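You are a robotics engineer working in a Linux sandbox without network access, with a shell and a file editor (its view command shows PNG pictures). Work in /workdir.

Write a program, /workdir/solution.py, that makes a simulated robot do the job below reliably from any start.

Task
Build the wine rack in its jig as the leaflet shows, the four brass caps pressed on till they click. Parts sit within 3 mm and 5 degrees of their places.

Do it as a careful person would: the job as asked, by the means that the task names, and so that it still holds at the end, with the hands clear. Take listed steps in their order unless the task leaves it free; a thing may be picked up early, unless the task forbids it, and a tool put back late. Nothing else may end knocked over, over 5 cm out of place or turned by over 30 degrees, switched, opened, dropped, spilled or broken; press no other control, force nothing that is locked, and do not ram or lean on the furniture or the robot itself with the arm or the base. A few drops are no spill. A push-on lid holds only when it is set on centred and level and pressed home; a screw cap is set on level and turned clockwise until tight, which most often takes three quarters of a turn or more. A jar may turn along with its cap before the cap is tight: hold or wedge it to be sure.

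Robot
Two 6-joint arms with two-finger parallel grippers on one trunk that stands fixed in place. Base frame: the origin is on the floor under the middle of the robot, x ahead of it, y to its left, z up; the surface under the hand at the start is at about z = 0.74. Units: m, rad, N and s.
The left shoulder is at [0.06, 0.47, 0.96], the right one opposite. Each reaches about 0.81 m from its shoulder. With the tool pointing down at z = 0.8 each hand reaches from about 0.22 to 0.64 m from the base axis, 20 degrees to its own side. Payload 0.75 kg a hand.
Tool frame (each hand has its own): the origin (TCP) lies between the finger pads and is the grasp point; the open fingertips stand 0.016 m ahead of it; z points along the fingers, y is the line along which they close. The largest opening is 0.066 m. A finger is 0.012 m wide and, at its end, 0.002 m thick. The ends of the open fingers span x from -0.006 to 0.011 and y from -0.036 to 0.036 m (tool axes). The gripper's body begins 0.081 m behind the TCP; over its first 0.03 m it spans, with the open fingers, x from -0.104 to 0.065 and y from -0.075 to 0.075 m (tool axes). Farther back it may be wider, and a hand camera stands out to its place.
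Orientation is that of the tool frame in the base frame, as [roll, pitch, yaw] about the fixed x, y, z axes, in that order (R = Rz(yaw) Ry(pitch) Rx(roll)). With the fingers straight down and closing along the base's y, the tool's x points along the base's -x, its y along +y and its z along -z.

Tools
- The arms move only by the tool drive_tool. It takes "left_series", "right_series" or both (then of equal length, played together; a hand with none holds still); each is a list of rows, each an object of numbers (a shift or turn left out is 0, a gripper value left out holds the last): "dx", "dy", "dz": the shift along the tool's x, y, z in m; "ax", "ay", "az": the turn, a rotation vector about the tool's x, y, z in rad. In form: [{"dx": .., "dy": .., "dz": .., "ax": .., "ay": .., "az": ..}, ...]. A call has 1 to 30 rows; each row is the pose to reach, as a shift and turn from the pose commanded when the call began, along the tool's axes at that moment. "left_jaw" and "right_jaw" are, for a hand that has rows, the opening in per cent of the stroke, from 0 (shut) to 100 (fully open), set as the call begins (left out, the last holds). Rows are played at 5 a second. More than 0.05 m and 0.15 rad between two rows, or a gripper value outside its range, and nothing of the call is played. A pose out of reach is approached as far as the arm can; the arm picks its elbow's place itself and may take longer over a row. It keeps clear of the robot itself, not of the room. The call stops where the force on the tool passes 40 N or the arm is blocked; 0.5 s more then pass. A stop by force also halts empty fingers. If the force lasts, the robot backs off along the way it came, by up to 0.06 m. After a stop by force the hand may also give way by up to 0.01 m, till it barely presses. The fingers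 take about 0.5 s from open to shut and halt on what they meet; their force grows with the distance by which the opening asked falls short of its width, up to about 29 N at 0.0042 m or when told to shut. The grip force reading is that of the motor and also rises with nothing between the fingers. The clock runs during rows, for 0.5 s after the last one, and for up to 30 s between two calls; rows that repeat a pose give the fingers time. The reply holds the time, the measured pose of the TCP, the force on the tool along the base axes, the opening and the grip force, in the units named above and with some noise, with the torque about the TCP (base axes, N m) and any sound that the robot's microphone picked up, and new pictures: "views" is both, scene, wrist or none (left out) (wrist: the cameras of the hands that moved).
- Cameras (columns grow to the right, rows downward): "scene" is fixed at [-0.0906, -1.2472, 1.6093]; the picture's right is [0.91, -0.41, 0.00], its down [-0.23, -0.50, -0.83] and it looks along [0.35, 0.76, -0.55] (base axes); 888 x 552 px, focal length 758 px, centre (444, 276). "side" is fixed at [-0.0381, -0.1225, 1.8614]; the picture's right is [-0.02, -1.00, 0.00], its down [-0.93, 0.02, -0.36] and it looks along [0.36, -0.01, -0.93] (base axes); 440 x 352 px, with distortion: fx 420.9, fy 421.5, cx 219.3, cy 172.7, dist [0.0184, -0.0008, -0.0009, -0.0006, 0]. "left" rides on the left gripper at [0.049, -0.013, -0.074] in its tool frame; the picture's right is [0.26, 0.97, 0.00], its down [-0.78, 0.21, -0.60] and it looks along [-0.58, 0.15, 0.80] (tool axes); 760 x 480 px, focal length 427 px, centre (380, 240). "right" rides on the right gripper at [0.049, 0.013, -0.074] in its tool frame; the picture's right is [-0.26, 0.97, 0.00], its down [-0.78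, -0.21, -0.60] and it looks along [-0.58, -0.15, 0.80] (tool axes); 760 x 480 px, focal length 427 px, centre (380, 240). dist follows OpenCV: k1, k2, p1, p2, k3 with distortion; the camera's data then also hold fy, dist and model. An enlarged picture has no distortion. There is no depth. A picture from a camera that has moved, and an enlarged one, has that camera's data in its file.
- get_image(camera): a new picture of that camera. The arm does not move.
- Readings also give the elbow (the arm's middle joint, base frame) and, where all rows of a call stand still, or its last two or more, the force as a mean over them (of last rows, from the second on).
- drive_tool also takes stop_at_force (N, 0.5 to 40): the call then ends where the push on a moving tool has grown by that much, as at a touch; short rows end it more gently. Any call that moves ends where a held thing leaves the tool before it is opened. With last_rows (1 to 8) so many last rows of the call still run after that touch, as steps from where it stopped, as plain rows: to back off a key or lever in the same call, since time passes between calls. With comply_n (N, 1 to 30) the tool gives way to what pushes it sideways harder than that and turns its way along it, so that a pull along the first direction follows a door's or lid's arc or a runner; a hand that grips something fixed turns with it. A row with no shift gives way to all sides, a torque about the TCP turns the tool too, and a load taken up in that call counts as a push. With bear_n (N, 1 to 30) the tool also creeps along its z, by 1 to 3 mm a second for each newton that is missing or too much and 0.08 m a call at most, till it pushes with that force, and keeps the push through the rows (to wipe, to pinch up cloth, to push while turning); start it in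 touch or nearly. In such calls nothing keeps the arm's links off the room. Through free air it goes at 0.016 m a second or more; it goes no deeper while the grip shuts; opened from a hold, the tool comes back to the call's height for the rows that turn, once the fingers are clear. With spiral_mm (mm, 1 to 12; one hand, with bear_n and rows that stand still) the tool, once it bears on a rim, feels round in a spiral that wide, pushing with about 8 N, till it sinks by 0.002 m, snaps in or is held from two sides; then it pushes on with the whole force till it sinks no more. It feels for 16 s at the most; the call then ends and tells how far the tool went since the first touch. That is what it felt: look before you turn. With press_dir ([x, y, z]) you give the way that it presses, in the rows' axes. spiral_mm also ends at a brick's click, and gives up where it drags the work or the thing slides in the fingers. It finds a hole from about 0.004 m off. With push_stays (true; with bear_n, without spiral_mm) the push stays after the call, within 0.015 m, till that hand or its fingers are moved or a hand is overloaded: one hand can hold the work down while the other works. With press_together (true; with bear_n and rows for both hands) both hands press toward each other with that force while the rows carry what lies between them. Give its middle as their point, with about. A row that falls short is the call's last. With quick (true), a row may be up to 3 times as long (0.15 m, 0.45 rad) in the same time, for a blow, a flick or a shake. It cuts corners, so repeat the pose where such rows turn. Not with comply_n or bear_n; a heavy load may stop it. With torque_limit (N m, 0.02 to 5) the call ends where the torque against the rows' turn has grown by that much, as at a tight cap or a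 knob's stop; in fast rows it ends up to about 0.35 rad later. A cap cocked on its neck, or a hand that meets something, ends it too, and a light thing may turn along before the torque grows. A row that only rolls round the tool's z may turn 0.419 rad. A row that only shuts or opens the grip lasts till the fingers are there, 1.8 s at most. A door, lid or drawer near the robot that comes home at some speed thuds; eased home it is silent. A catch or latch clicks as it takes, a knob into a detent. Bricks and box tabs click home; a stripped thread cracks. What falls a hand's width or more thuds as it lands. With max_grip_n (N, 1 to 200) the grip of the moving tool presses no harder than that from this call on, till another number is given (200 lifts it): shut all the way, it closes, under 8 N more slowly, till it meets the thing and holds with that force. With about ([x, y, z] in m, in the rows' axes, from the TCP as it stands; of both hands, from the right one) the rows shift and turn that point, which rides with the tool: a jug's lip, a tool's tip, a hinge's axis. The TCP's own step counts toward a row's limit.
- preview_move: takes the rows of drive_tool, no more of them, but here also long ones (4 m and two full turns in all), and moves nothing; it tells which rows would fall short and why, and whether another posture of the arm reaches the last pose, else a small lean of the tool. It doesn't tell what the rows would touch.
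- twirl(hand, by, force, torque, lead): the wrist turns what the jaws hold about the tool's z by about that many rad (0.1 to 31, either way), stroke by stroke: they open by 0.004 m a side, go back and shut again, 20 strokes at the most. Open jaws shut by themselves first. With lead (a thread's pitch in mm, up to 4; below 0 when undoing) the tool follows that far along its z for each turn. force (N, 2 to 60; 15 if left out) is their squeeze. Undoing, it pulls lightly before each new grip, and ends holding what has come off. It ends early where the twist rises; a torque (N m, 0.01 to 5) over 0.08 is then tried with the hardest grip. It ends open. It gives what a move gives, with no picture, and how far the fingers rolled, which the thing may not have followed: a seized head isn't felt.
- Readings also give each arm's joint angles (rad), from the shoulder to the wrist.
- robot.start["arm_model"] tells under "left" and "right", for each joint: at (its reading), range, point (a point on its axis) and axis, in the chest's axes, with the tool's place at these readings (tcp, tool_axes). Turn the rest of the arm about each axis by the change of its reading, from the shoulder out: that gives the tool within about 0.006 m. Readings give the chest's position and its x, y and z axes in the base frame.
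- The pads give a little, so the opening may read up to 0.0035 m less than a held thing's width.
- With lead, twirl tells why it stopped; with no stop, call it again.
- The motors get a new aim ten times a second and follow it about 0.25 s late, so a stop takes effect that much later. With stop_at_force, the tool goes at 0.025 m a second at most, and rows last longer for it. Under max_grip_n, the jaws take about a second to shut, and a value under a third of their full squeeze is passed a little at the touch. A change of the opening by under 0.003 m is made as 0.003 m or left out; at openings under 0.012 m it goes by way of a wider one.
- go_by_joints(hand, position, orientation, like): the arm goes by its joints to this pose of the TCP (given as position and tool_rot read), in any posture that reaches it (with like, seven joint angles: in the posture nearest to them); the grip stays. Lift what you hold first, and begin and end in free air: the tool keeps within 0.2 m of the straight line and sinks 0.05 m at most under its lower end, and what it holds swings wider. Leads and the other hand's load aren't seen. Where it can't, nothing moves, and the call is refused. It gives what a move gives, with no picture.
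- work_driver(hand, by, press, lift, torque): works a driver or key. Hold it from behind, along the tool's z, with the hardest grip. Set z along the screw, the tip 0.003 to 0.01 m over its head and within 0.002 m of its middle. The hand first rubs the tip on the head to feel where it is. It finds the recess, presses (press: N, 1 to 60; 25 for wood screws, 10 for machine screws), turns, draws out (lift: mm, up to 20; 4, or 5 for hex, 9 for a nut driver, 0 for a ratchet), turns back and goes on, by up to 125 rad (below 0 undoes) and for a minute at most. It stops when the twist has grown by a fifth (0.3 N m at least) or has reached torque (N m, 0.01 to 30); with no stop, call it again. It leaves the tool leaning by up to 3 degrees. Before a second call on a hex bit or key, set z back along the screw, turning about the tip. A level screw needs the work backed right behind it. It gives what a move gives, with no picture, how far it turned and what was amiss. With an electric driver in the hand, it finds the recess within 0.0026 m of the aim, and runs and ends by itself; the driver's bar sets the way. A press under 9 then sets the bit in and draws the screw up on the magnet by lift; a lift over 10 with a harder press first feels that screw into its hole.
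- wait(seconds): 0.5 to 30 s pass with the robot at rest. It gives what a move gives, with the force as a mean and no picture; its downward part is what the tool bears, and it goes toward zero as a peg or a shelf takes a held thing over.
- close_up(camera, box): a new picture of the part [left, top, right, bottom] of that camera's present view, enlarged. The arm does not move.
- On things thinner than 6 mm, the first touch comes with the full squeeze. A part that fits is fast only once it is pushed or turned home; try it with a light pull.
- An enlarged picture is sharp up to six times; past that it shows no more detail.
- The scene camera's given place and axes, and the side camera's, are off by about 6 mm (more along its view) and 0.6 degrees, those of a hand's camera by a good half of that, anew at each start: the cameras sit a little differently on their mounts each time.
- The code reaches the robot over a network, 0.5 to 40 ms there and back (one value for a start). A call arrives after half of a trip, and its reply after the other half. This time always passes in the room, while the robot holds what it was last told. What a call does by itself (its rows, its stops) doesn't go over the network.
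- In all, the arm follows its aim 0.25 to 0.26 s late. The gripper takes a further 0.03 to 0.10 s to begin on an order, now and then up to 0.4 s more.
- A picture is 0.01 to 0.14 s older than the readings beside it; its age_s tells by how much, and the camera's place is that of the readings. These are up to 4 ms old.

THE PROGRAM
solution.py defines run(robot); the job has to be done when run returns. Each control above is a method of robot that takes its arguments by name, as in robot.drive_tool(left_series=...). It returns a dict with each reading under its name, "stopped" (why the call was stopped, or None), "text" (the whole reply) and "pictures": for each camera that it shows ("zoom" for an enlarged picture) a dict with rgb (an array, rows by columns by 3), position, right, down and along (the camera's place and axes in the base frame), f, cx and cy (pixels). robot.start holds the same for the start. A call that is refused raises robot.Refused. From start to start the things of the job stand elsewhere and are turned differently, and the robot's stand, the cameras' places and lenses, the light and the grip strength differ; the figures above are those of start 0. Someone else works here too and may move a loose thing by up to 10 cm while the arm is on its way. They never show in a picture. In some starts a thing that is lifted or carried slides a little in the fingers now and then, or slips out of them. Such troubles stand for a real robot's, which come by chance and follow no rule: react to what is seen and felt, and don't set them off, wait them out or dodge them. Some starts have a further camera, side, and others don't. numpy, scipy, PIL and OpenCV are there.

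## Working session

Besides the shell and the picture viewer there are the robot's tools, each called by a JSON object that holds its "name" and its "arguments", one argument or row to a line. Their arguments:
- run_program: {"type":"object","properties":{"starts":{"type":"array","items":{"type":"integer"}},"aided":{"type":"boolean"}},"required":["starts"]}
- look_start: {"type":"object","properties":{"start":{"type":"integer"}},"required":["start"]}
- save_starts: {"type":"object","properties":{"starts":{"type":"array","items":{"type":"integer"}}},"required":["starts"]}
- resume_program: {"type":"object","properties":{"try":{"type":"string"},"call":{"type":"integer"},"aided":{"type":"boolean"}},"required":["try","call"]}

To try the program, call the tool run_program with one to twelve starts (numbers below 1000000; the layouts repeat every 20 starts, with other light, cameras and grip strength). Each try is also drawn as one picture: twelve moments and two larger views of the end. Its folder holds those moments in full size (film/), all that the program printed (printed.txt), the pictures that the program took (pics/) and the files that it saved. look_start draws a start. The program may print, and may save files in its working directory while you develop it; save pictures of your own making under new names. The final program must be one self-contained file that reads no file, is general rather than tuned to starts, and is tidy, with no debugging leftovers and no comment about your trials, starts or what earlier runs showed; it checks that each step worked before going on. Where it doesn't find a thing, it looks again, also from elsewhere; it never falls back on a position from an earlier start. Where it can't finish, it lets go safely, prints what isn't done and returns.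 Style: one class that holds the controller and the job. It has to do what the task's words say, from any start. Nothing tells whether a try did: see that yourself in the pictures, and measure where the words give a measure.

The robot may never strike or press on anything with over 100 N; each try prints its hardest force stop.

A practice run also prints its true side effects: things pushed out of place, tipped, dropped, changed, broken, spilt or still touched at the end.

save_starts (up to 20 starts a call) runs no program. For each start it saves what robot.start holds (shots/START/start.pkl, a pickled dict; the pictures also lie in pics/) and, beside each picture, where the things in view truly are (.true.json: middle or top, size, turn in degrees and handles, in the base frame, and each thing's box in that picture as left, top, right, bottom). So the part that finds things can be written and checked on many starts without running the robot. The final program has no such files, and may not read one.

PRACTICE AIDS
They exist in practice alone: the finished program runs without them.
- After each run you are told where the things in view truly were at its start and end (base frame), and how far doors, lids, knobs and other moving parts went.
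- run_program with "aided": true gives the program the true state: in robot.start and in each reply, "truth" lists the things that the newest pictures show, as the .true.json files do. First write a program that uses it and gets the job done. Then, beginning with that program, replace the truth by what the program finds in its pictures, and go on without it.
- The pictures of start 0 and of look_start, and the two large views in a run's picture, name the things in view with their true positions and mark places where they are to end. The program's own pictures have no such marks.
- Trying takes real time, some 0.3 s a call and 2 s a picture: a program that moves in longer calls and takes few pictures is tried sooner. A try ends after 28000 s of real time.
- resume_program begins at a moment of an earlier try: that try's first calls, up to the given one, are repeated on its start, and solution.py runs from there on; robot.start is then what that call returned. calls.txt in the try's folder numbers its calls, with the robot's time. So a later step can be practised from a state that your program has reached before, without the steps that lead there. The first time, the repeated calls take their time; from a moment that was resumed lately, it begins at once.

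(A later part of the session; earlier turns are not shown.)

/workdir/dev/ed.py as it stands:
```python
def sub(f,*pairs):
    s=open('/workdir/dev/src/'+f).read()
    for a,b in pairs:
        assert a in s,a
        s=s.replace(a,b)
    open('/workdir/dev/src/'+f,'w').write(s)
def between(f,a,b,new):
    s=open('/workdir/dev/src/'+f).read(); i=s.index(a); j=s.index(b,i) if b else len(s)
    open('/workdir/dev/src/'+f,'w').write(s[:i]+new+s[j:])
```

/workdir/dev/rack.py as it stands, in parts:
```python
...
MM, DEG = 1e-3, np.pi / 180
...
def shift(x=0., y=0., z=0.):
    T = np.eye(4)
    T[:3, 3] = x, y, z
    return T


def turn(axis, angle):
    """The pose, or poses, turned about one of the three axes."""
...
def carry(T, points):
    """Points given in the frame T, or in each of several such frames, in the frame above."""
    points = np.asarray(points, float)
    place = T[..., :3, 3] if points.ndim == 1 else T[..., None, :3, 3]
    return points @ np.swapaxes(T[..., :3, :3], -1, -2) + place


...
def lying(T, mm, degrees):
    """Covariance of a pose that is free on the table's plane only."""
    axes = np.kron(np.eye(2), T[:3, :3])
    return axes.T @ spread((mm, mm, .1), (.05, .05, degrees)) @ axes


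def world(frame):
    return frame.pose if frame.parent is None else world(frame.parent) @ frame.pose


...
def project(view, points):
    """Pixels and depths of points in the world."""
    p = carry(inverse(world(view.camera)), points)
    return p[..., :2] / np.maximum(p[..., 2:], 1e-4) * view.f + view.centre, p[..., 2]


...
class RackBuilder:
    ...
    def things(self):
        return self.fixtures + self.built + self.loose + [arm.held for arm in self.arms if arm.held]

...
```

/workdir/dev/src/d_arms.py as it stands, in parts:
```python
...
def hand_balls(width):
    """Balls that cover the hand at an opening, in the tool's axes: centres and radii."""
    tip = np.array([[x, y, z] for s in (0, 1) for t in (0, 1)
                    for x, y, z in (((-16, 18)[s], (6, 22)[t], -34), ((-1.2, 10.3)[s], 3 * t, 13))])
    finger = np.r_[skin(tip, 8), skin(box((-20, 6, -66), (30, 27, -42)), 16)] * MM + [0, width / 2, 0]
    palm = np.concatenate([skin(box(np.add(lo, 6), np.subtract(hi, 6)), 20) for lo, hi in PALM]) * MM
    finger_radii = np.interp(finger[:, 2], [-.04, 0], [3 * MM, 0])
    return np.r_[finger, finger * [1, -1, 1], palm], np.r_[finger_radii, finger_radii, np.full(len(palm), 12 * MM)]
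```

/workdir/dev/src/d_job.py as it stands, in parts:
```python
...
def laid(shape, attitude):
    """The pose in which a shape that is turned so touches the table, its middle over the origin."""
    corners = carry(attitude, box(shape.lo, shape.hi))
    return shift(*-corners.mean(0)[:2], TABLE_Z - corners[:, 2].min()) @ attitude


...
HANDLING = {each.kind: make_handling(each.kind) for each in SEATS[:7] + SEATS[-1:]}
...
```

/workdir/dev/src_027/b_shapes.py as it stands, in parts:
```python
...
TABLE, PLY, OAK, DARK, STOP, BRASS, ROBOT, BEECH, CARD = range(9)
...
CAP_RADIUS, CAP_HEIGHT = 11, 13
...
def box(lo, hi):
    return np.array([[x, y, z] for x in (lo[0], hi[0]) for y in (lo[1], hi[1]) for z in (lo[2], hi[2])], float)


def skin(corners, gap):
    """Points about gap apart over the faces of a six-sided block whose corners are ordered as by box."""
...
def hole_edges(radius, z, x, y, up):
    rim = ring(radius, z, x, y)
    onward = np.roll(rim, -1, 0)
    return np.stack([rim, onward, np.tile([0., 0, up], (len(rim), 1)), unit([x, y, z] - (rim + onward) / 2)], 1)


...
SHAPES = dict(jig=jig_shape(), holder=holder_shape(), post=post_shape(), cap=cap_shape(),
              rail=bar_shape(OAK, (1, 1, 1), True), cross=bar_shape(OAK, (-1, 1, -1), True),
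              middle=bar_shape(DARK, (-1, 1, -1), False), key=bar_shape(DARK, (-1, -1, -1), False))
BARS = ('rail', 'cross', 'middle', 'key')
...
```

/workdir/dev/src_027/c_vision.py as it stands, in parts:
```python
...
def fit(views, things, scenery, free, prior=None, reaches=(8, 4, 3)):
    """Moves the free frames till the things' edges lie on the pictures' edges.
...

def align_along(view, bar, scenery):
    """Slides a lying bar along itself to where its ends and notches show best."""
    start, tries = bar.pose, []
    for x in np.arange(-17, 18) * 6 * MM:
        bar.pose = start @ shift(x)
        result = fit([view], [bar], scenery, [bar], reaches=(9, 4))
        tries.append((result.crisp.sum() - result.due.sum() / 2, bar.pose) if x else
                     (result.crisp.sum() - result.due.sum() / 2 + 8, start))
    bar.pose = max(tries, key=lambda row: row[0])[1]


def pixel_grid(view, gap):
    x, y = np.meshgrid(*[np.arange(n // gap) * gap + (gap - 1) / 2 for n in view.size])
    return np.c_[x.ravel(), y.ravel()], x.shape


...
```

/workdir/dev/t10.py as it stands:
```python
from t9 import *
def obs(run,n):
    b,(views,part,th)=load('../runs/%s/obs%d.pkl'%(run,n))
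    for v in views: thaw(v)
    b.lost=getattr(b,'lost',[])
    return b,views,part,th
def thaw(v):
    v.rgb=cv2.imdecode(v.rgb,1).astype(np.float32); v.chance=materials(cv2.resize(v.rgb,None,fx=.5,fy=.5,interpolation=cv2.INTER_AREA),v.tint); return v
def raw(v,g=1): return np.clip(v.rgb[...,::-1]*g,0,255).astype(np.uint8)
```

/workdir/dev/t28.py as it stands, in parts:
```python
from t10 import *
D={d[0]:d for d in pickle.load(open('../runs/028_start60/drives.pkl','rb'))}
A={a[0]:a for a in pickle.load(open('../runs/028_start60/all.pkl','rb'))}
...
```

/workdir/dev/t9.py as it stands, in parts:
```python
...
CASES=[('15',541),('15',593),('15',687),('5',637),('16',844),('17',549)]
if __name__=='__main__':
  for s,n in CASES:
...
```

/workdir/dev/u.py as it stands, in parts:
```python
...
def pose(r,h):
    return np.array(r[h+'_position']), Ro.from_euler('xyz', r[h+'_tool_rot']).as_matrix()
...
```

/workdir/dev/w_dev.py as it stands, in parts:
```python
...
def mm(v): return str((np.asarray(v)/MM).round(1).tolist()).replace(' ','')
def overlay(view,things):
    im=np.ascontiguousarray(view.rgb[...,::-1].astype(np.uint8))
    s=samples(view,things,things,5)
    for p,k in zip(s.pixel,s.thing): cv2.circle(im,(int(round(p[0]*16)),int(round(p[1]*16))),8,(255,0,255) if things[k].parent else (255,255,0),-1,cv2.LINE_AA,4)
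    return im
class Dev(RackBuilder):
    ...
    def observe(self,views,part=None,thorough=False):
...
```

```bash
cd /workdir/dev; sed -n '1,85p' src/b_shapes.py; grep -nA12 'def skin' src/*.py | cut -d- -f3-; grep -nA8 'def lying' src/*.py | cut -d- -f3-; sed -n '/^def filled/,/^def table_map/p' src/c_vision.py; sed -n '/^def outline/,/^def samples/p' src/c_vision.py
```

```text
# ---------------------------------------------------------------- solid models (sizes in mm)

TABLE, PLY, OAK, DARK, STOP, BRASS, ROBOT, BEECH, CARD = range(9)
PITCH, BAR_LENGTH, BAR_WIDTH, BAR_HEIGHT, NOTCH = 104, 252, 19.8, 18, 20.8
POST_RADIUS, POST_LENGTH, TENON_RADIUS, LOWER_TENON, UPPER_TENON = 9.95, 105, 4, 17, 26
CAP_RADIUS, CAP_HEIGHT = 11, 13
BOARD, HOLDER, HOLDER_HOLES = (270, 280, 8), (36, 200, 22), (-75, -25, 25, 75)
TABLE_Z = -BOARD[2] * MM
# A finger's cross-section at its root and at its tip: middle x and y, half widths, z.
FINGER = ((.65, 14.5, 18.85, 9.55, -34), (4.7, .9, 5, .9, 16))


def box(lo, hi):
    return np.array([[x, y, z] for x in (lo[0], hi[0]) for y in (lo[1], hi[1]) for z in (lo[2], hi[2])], float)


def skin(corners, gap):
    """Points about gap apart over the faces of a six-sided block whose corners are ordered as by box."""
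    corners = np.reshape(corners, (2, 2, 2, 3))
    lengths = [np.linalg.norm(np.diff(corners, axis=k), axis=-1).max() for k in range(3)]
    shares = [np.linspace(0, 1, int(length / gap) + 2) for length in lengths]
    points = np.einsum('ai,bj,ck,ijkn->abcn', *[np.c_[1 - s, s] for s in shares], corners)
    outside = np.ones(points.shape[:3], bool)
    outside[1:-1, 1:-1, 1:-1] = False
    return points[outside]


def oblong(x, y, hx, hy, z):
    return np.array([[x - hx, y - hy, z], [x + hx, y - hy, z], [x + hx, y + hy, z], [x - hx, y + hy, z]], float)


def ring(radius, z, x=0, y=0, n=24):
    angle = np.arange(n) * 2 * np.pi / n
    return np.c_[x + radius * np.cos(angle), y + radius * np.sin(angle), np.full(n, z)]


def planes_of(points):
    planes = ConvexHull(points).equations
    return planes[np.unique(planes.round(6), axis=0, return_index=True)[1]]


def block_edges(loops):
    """Edges of a convex block given as loops from the bottom up; each is two ends and its faces' normals."""
    stack = [(loops[0] + loops[0].mean(0)) / 2, *loops, (loops[-1] + loops[-1].mean(0)) / 2]
    edges = []
    for below, loop, above in zip(stack, stack[1:], stack[2:]):
        onward = np.roll(loop, -1, 0)
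        lower, upper = unit(np.cross(onward - loop, loop - below)), unit(np.cross(onward - loop, above - loop))
        edges.append(np.stack([loop, onward, lower, upper], 1))
        if len(loop) == 4 and above is not stack[-1]:
            edges.append(np.stack([loop, above, upper, np.roll(upper, 1, 0)], 1))
    return edges


def hole_edges(radius, z, x, y, up):
    rim = ring(radius, z, x, y)
    onward = np.roll(rim, -1, 0)
    return np.stack([rim, onward, np.tile([0., 0, up], (len(rim), 1)), unit([x, y, z] - (rim + onward) / 2)], 1)


def make_shape(pieces, edges=(), cones=(), marks=((0, 0, 0),), notches=()):
    """A shape in metres from convex pieces (material, corners), sharp edges and round walls (r, z, r, z).

    Its marks are the points at which it meets other parts.
    """
    pieces = [(material, corners * MM) for material, corners in pieces]
    edges = np.concatenate([np.zeros((0, 4, 3)), *edges]) * [[MM], [MM], [1], [1]]
    run = edges[:, 1] - edges[:, 0]
    count = np.maximum(np.round(np.linalg.norm(run, axis=1) / MM), 1).astype(int)
    edge = np.repeat(np.arange(len(edges)), count)
    share = (np.arange(len(edge)) - (np.cumsum(count) - count)[edge] + .5) / count[edge]
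    corners = np.concatenate([corners for _, corners in pieces])
    lo, hi = corners.min(0), corners.max(0)
    return Record(pieces=[(material, planes_of(corners)) for material, corners in pieces], material=pieces[0][0],
                  boxes=[(corners.min(0), corners.max(0)) for _, corners in pieces],
                  lo=lo, hi=hi, bounds=planes_of(box(lo, hi)), edges=edges, edge=edge,
                  points=edges[edge, 0] + share[:, None] * run[edge], along=unit(run[edge]),
                  filling=skin(box(lo + (hi - lo) / 8, hi - (hi - lo) / 8), min(hi - lo) / 3 + 2 * MM),
                  cones=np.array(cones) * MM, marks=np.array(marks) * MM, notches=notches)


def blocks_shape(*blocks):
    return make_shape([(ROBOT, box(lo, hi)) for lo, hi in blocks])


src/b_shapes.py:17:def skin(corners, gap):
    """Points about gap apart over the faces of a six-sided block whose corners are ordered as by box."""
    corners = np.reshape(corners, (2, 2, 2, 3))
    lengths = [np.linalg.norm(np.diff(corners, axis=k), axis=-1).max() for k in range(3)]
    shares = [np.linspace(0, 1, int(length / gap) + 2) for length in lengths]
    points = np.einsum('ai,bj,ck,ijkn->abcn', *[np.c_[1 - s, s] for s in shares], corners)
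    outside = np.ones(points.shape[:3], bool)
    outside[1:-1, 1:-1, 1:-1] = False
    return points[outside]


def oblong(x, y, hx, hy, z):
    return np.array([[x - hx, y - hy, z], [x + hx, y - hy, z], [x + hx, y + hy, z], [x - hx, y + hy, z]], float)
src/a_geometry.py:80:def lying(T, mm, degrees):
    """Covariance of a pose that is free on the table's plane only."""
    axes = np.kron(np.eye(2), T[:3, :3])
    return axes.T @ spread((mm, mm, .1), (.05, .05, degrees)) @ axes


def world(frame):
    return frame.pose if frame.parent is None else world(frame.parent) @ frame.pose

def filled(views, thing, scenery):
    return colours_at(views, thing, scenery).mean()


def notches_agree(views, bar, scenery):
    """Whether a bar's upper face is unevenly lit where it should be notched and even elsewhere, from -1 to 1."""
    T, total = world(bar), 0
    up = np.round(T[2, :3])
    along, across = np.meshgrid(np.arange(-17, 18) * MM, np.array([-7, -6, 6, 7]) * MM)
    patch = along[..., None] * [1, 0, 0] + across[..., None] * np.cross(up, [1, 0, 0]) + up * bar.shape.hi
    for mark, notch in zip(bar.shape.marks, bar.shape.notches):
        votes = []
        for view in views:
            pixel, depth = project(view, carry(T, mark + patch))
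            if (depth > .02).all() and (pixel > 0).all() and (pixel < view.size - 1).all():
                if (cast(view, pixel[:, ::4].reshape(-1, 2), scenery)[0] > depth[:, ::4].ravel() - 3 * MM).all():
                    light = tone(cv2.remap(view.rgb, pixel.astype(np.float32), None, cv2.INTER_LINEAR))[..., 0].mean(0)
                    light -= np.linspace(light[:3].mean(), light[-3:].mean(), len(light))
                    votes.append(np.clip(np.log(light.std() / .07 + 1e-6), -1, 1))
        total += (1 if up[2] * notch >= 0 else -1) * sum(votes) / (len(votes) + .3) / 3
    return total


MAP_CELL = 4 * MM
MAP_GRID = np.stack(np.meshgrid(np.arange(-.4, .44, MAP_CELL), np.arange(-.7, .7, MAP_CELL), indexing='ij'), -1)


def table_map(views, scenery, z):
def outline(view, thing, gap):
    """Points about gap pixels apart on the edges that face the camera: place, pixel, depth and direction."""
    shape, T = thing.shape, world(thing)
    eye = carry(inverse(T), world(view.camera)[:3, 3])
    faces = (unit(eye - shape.edges[:, :1]) * shape.edges[:, 2:]).sum(-1)
    sharp = (shape.edges[:, 2] * shape.edges[:, 3]).sum(1) < .73
    facing = ((faces.max(1) > .02) & (sharp | (faces.min(1) < .02)))[shape.edge]
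    points, along = shape.points[facing], shape.along[facing]
    for r0, z0, r1, z1 in shape.cones:
        cosine = (r0 + (r1 - r0) / (z1 - z0) * (eye[2] - z0)) / np.hypot(*eye[:2])
        for side in (-1, 1) if abs(cosine) < 1 else ():
            angle = np.arctan2(eye[1], eye[0]) + side * np.arccos(cosine)
            low, high = [np.array([r * np.cos(angle), r * np.sin(angle), z]) for r, z in ((r0, z0), (r1, z1))]
            line = np.linspace(low, high, int((z1 - z0) / MM) + 2)[1:-1]
            points, along = np.r_[points, line], np.r_[along, np.tile(unit(high - low), (len(line), 1))]
    pixel, depth = project(view, carry(T, points))
    run = project(view, carry(T, points + along * MM))[0] - pixel
    use = np.flatnonzero((depth > .02) & (pixel > 3).all(1) & (pixel < view.size - 4).all(1))
    use = use[np.diff(np.cumsum(np.linalg.norm(run[use], axis=1)) // gap, prepend=-1) > 0]
    return points[use], pixel[use], depth[use], unit(run[use])


def samples(view, things, scenery, gap=7):
```

```bash
cd /workdir/dev; sed -n '/^def turned_shape/,/^def jig_shape/p;/^def blocks_shape/,/^def jig_shape/p' src/b_shapes.py | head -30; ls ../runs/028_start60/obs1[2-6]*.pkl | xargs -n1 basename | tr '\n' ' '; cat > t29.py <<'E'
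from t10 import *
import glob,re
tiles=[]
for n in sorted(int(re.findall(r'obs(\d+)',f)[0]) for f in glob.glob('../runs/028_start60/obs*.pkl')):
    if n<1000: continue
    b,views,part,th=obs('028_start60',n)
    if part.kind!='cap' or (n<1290 and not (part.pose[1,3]<-.3 and part.pose[1,3]>-.33)): continue
    for v in views:
        c,d=project(v,carry(world(part),np.array([[0,0,.007]]))); r=int(v.f*.02/d[0])
        t=cv2.getRectSubPix(raw(v,1.3),(2*r,2*r),tuple(map(float,c[0]))); t=cv2.resize(t,(190,190),interpolation=cv2.INTER_CUBIC)
        cv2.putText(t,str(n),(2,14),0,.5,(0,255,255),1); tiles.append(t)
tiles=tiles[:35]; tiles+=[tiles[0]*0]*(-len(tiles)%7)
cv2.imwrite('m1.png',np.vstack([np.hstack(tiles[i:i+7]) for i in range(0,len(tiles),7)]))
E
python3 t29.py
```

```text
def blocks_shape(*blocks):
    return make_shape([(ROBOT, box(lo, hi)) for lo, hi in blocks])


def jig_shape():
def turned_shape(sections, marks):
    pieces, edges, cones = [], [], []
    for material, profile in sections:
        pieces.append((material, np.concatenate([ring(r, z, n=16) for r, z in profile])))
        edges += block_edges([ring(r, z) for r, z in profile])
        cones += [a + b for a, b in zip(profile, profile[1:])]
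    return make_shape(pieces, edges, cones, marks)


def post_shape():
    """A post along z about its lower shoulder."""
    R, r, low, high = POST_RADIUS, TENON_RADIUS, -LOWER_TENON, POST_LENGTH + UPPER_TENON
    return turned_shape([(OAK, [(R - 1, 0), (R, 1), (R, POST_LENGTH - 1), (R - 1, POST_LENGTH)]),
                         (BEECH, [(r - 1.2, low), (r, low + 1.2), (r, 0)]),
                         (BEECH, [(r, POST_LENGTH), (r, high - 1.2), (r - 1.2, high)])],
                        [(0, 0, -10), (0, 0, high - 10)])


def cap_shape():
    """A cap along z about the middle of its open end."""
    profile = [(CAP_RADIUS, 0), (CAP_RADIUS, CAP_HEIGHT - 2.5), (CAP_RADIUS - 1.5, CAP_HEIGHT)]
    return turned_shape([(BRASS, profile)], [(0, 0, 0)])


def finger_shape(side):
obs1221.pkl obs1226.pkl obs1233.pkl obs1236.pkl obs1239.pkl obs1243.pkl obs1259.pkl obs1264.pkl obs127.pkl obs1271.pkl obs1274.pkl obs1277.pkl obs1281.pkl obs1294.pkl obs131.pkl obs1310.pkl obs134.pkl obs137.pkl obs1372.pkl obs1385.pkl obs1394.pkl obs141.pkl obs144.pkl obs1458.pkl obs1463.pkl obs1471.pkl obs1478.pkl obs148.pkl obs1480.pkl obs1487.pkl obs1489.pkl obs1494.pkl obs1498.pkl obs151.pkl obs1512.pkl obs1517.pkl obs1524.pkl obs1527.pkl obs1529.pkl obs1534.pkl obs154.pkl obs157.pkl obs1586.pkl obs1592.pkl obs1599.pkl obs1603.pkl obs1605.pkl obs161.pkl obs1611.pkl obs1614.pkl obs1619.pkl obs1621.pkl obs165.pkl obs169.pkl 
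```

View /workdir/dev/m1.png

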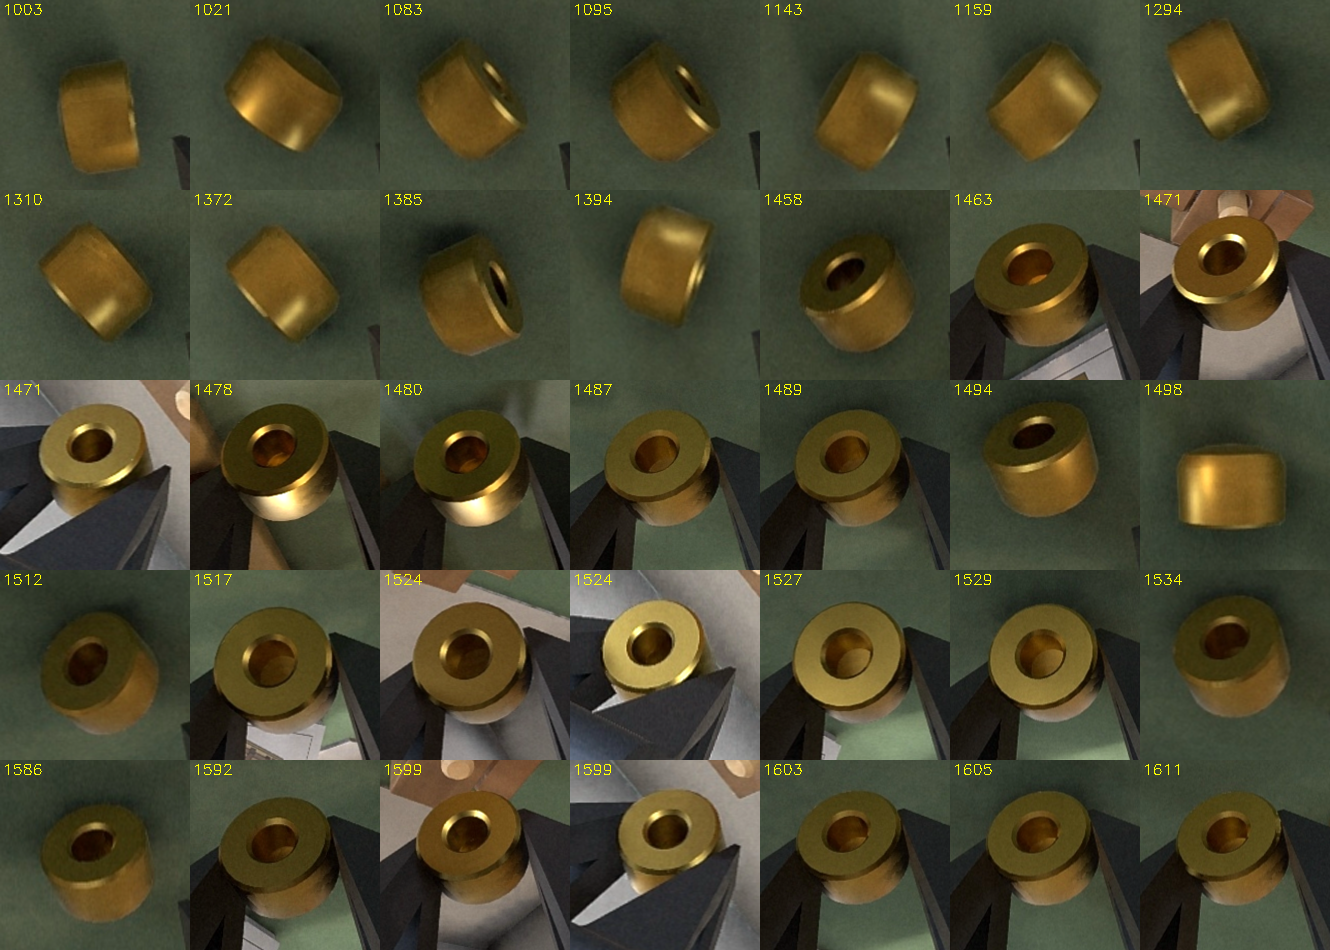

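```bash
cd /workdir/dev; python3 - <<'E'
from ed import *
sub('b_shapes.py',
('''    """Points about gap apart over the faces of a six-sided block whose corners are ordered as by box."""''',
 '''    """Points about gap apart (one for each axis, if need be) over a block whose corners are ordered as by box."""'''),
("shares = [np.linspace(0, 1, int(length / gap) + 2) for length in lengths]",
 "shares = [np.linspace(0, 1, int(count) + 2) for count in np.divide(lengths, gap)]"),
("def turned_shape(sections, marks):\n    pieces, edges, cones = [], [], []","def turned_shape(sections, marks, holes=()):\n    pieces, edges, cones = [], list(holes), []"),
("    return turned_shape([(BRASS, profile)], [(0, 0, 0)])","    return turned_shape([(BRASS, profile)], [(0, 0, 0)], [hole_edges(CAP_BORE, 0, 0, 0, -1)])"),
("CAP_RADIUS, CAP_HEIGHT = 11, 13","CAP_RADIUS, CAP_HEIGHT, CAP_BORE = 11, 13, 4.7"))
sub('d_arms.py',("np.r_[skin(tip, 8), skin(","np.r_[skin(tip, (10, 10, 3.5)), skin("))
between('c_vision.py',"def align_along","def pixel_grid",'''def reconsider(view, part, scenery, poses):
    """Gives a part on the table another pose, near one of these, if its edges show clearly better there."""
    tries = []
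    for part.pose in (part.pose, *poses):
        part.cov = lying(part.pose, *(2, 1) if part.kind in BARS else (4, 10))
        result = fit([view], [part], scenery, [part], reaches=(9, 4) if part.kind in BARS else (16, 8, 4))
        tries.append((result.crisp.sum() - result.due.sum() / 2 + (0 if tries else 8), part.pose, part.cov))
    _, part.pose, part.cov = max(tries, key=lambda row: row[0])


''')
E
grep -n "align_along" src/* w_dev.py; cat > t30.py <<'E'
from t10 import *
import glob,re
RESTS=np.array([laid(SHAPES['cap'],turn(2,y*DEG)@turn(1,p*DEG)) for p,y in [(0,0),(180,0)]+[(90,y) for y in range(0,360,30)]])
def test(b,v,part):
    for t in b.things():
        if t.kind=='cap': t.shape=SHAPES['cap']
    b.observe([v]); out=[]
    c=carry(part.pose,HANDLING['cap'].middle)
    for P in shift(*c[:2])@RESTS:
        part.pose=P; part.cov=lying(P,4,10)
        r=fit([v],[part],b.things(),[part],reaches=(16,8,4)); out.append((r.crisp.sum()-r.due.sum()/2,part.pose,r.crisp.sum(),r.due.sum()))
    return out
if __name__=='__main__':
  tiles=[]
  for n in (1003,1021,1083,1095,1143,1159,1294,1310,1372,1385,1394,1458,1498,1512,1586):
    b,views,part,th=obs('028_start60',n); v=views[0]
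    out=test(b,v,part); s=np.array([o[0] for o in out]); k=s.argmax(); part.pose=out[k][1]
    print(n,s.round().astype(int),k,out[k][2:],'yaw',round(np.degrees(np.arctan2(part.pose[1,2],part.pose[0,2]))),mm(carry(part.pose,HANDLING['cap'].middle)))
    c,d=project(v,carry(world(part),np.array([[0,0,.007]]))); r=int(v.f*.02/d[0])
    t=cv2.getRectSubPix(S.overlay(v,b.things()),(2*r,2*r),tuple(map(float,c[0]))); t=cv2.resize(t,(250,250),interpolation=cv2.INTER_CUBIC)
    cv2.putText(t,str(n),(2,14),0,.5,(0,255,255),1); tiles.append(t)
  cv2.imwrite('m1.png',np.vstack([np.hstack(tiles[i:i+5]) for i in range(0,len(tiles),5)]))
E
./use.sh w_dev.py; python3 t30.py
```

```text
src/h_work.py:15:            align_along(view, part, self.things())
1003 [-9 -8  5 16 -7 -6 -4 -6  8  7  2 -6 -5 -4] 3 (np.float64(40.0), np.int64(49)) yaw 26 [173.7,-311.8,3.0]
1021 [-2 -1 12 14 12  1  0  1  6  7 11 -7 -5  1] 3 (np.float64(33.96194709137678), np.int64(39)) yaw 26 [174.1,-311.4,3.0]
1083 [-2 -6  6  6  5 -3  2  1 10 10  2  0 -7 -2] 8 (np.float64(29.224027917575647), np.int64(39)) yaw -156 [173.4,-312.3,3.0]
1095 [ 0 -3 12 12  4  0 -5  1  5  8 10  1 -6  2] 2 (np.float64(37.67185357767589), np.int64(51)) yaw 19 [174.2,-312.2,3.0]
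1143 [-7 -5  6  0 -4 -2 -8  3  3  2 -2 -1 -4 11] 13 (np.float64(29.871891496058286), np.int64(38)) yaw -4 [173.0,-310.3,3.0]
1159 [-6 -7 12  6 -6 -5 -4  3  7 -4 -2 -2 -4 10] 2 (np.float64(32.0), np.int64(39)) yaw -1 [172.9,-310.4,3.0]
1294 [ -3 -10   9   9  -1  -5  -3   5  15   8   0  -4  -4  15] 13 (np.float64(33.985981063851156), np.int64(37)) yaw -1 [172.4,-310.5,3.0]
1310 [-5 -9 11 10 -5 -8 -7  7  9  9 -7 -2 -1  7] 2 (np.float64(26.0), np.int64(30)) yaw -1 [172.4,-310.5,3.0]
1372 [ 0 -6 11 12 -6 -9 -3 11 10 10 -6 -3 -2 13] 13 (np.float64(27.960567712894566), np.int64(30)) yaw -1 [172.6,-310.6,3.0]
1385 [-1 -1 11  9 -1  0 -1  3 13 15  0 -3 -3  2] 9 (np.float64(34.453307639069955), np.int64(39)) yaw -179 [171.3,-311.4,3.0]
1394 [-5 -2 15 -3 -5 -3 -4 11  9  3 -4 -3 -2 11] 2 (np.float64(39.621341857406385), np.int64(50)) yaw -16 [173.0,-309.2,3.0]
1458 [10  4 12  2  8  5  1  8  9 -4  0  5 -2 19] 13 (np.float64(47.0), np.int64(56)) yaw -17 [172.6,-309.3,3.0]
1498 [-3  4 -6 -2 16 15 -1 -2 -3 -2 17  8  1 -6] 10 (np.float64(41.48783006494825), np.int64(49)) yaw -104 [153.0,-173.9,3.0]
1512 [ 0  8  0  5 22 26  4  0  4  0  7  3  3 -2] 5 (np.float64(55.58394126596601), np.int64(60)) yaw 79 [152.0,-175.1,3.0]
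1586 [ 7 -2 -6  1 12 13 -3 -3 -1 -1  3 -3  1  2] 5 (np.float64(41.7420412886119), np.int64(58)) yaw 83 [175.5,-151.2,3.0]
```

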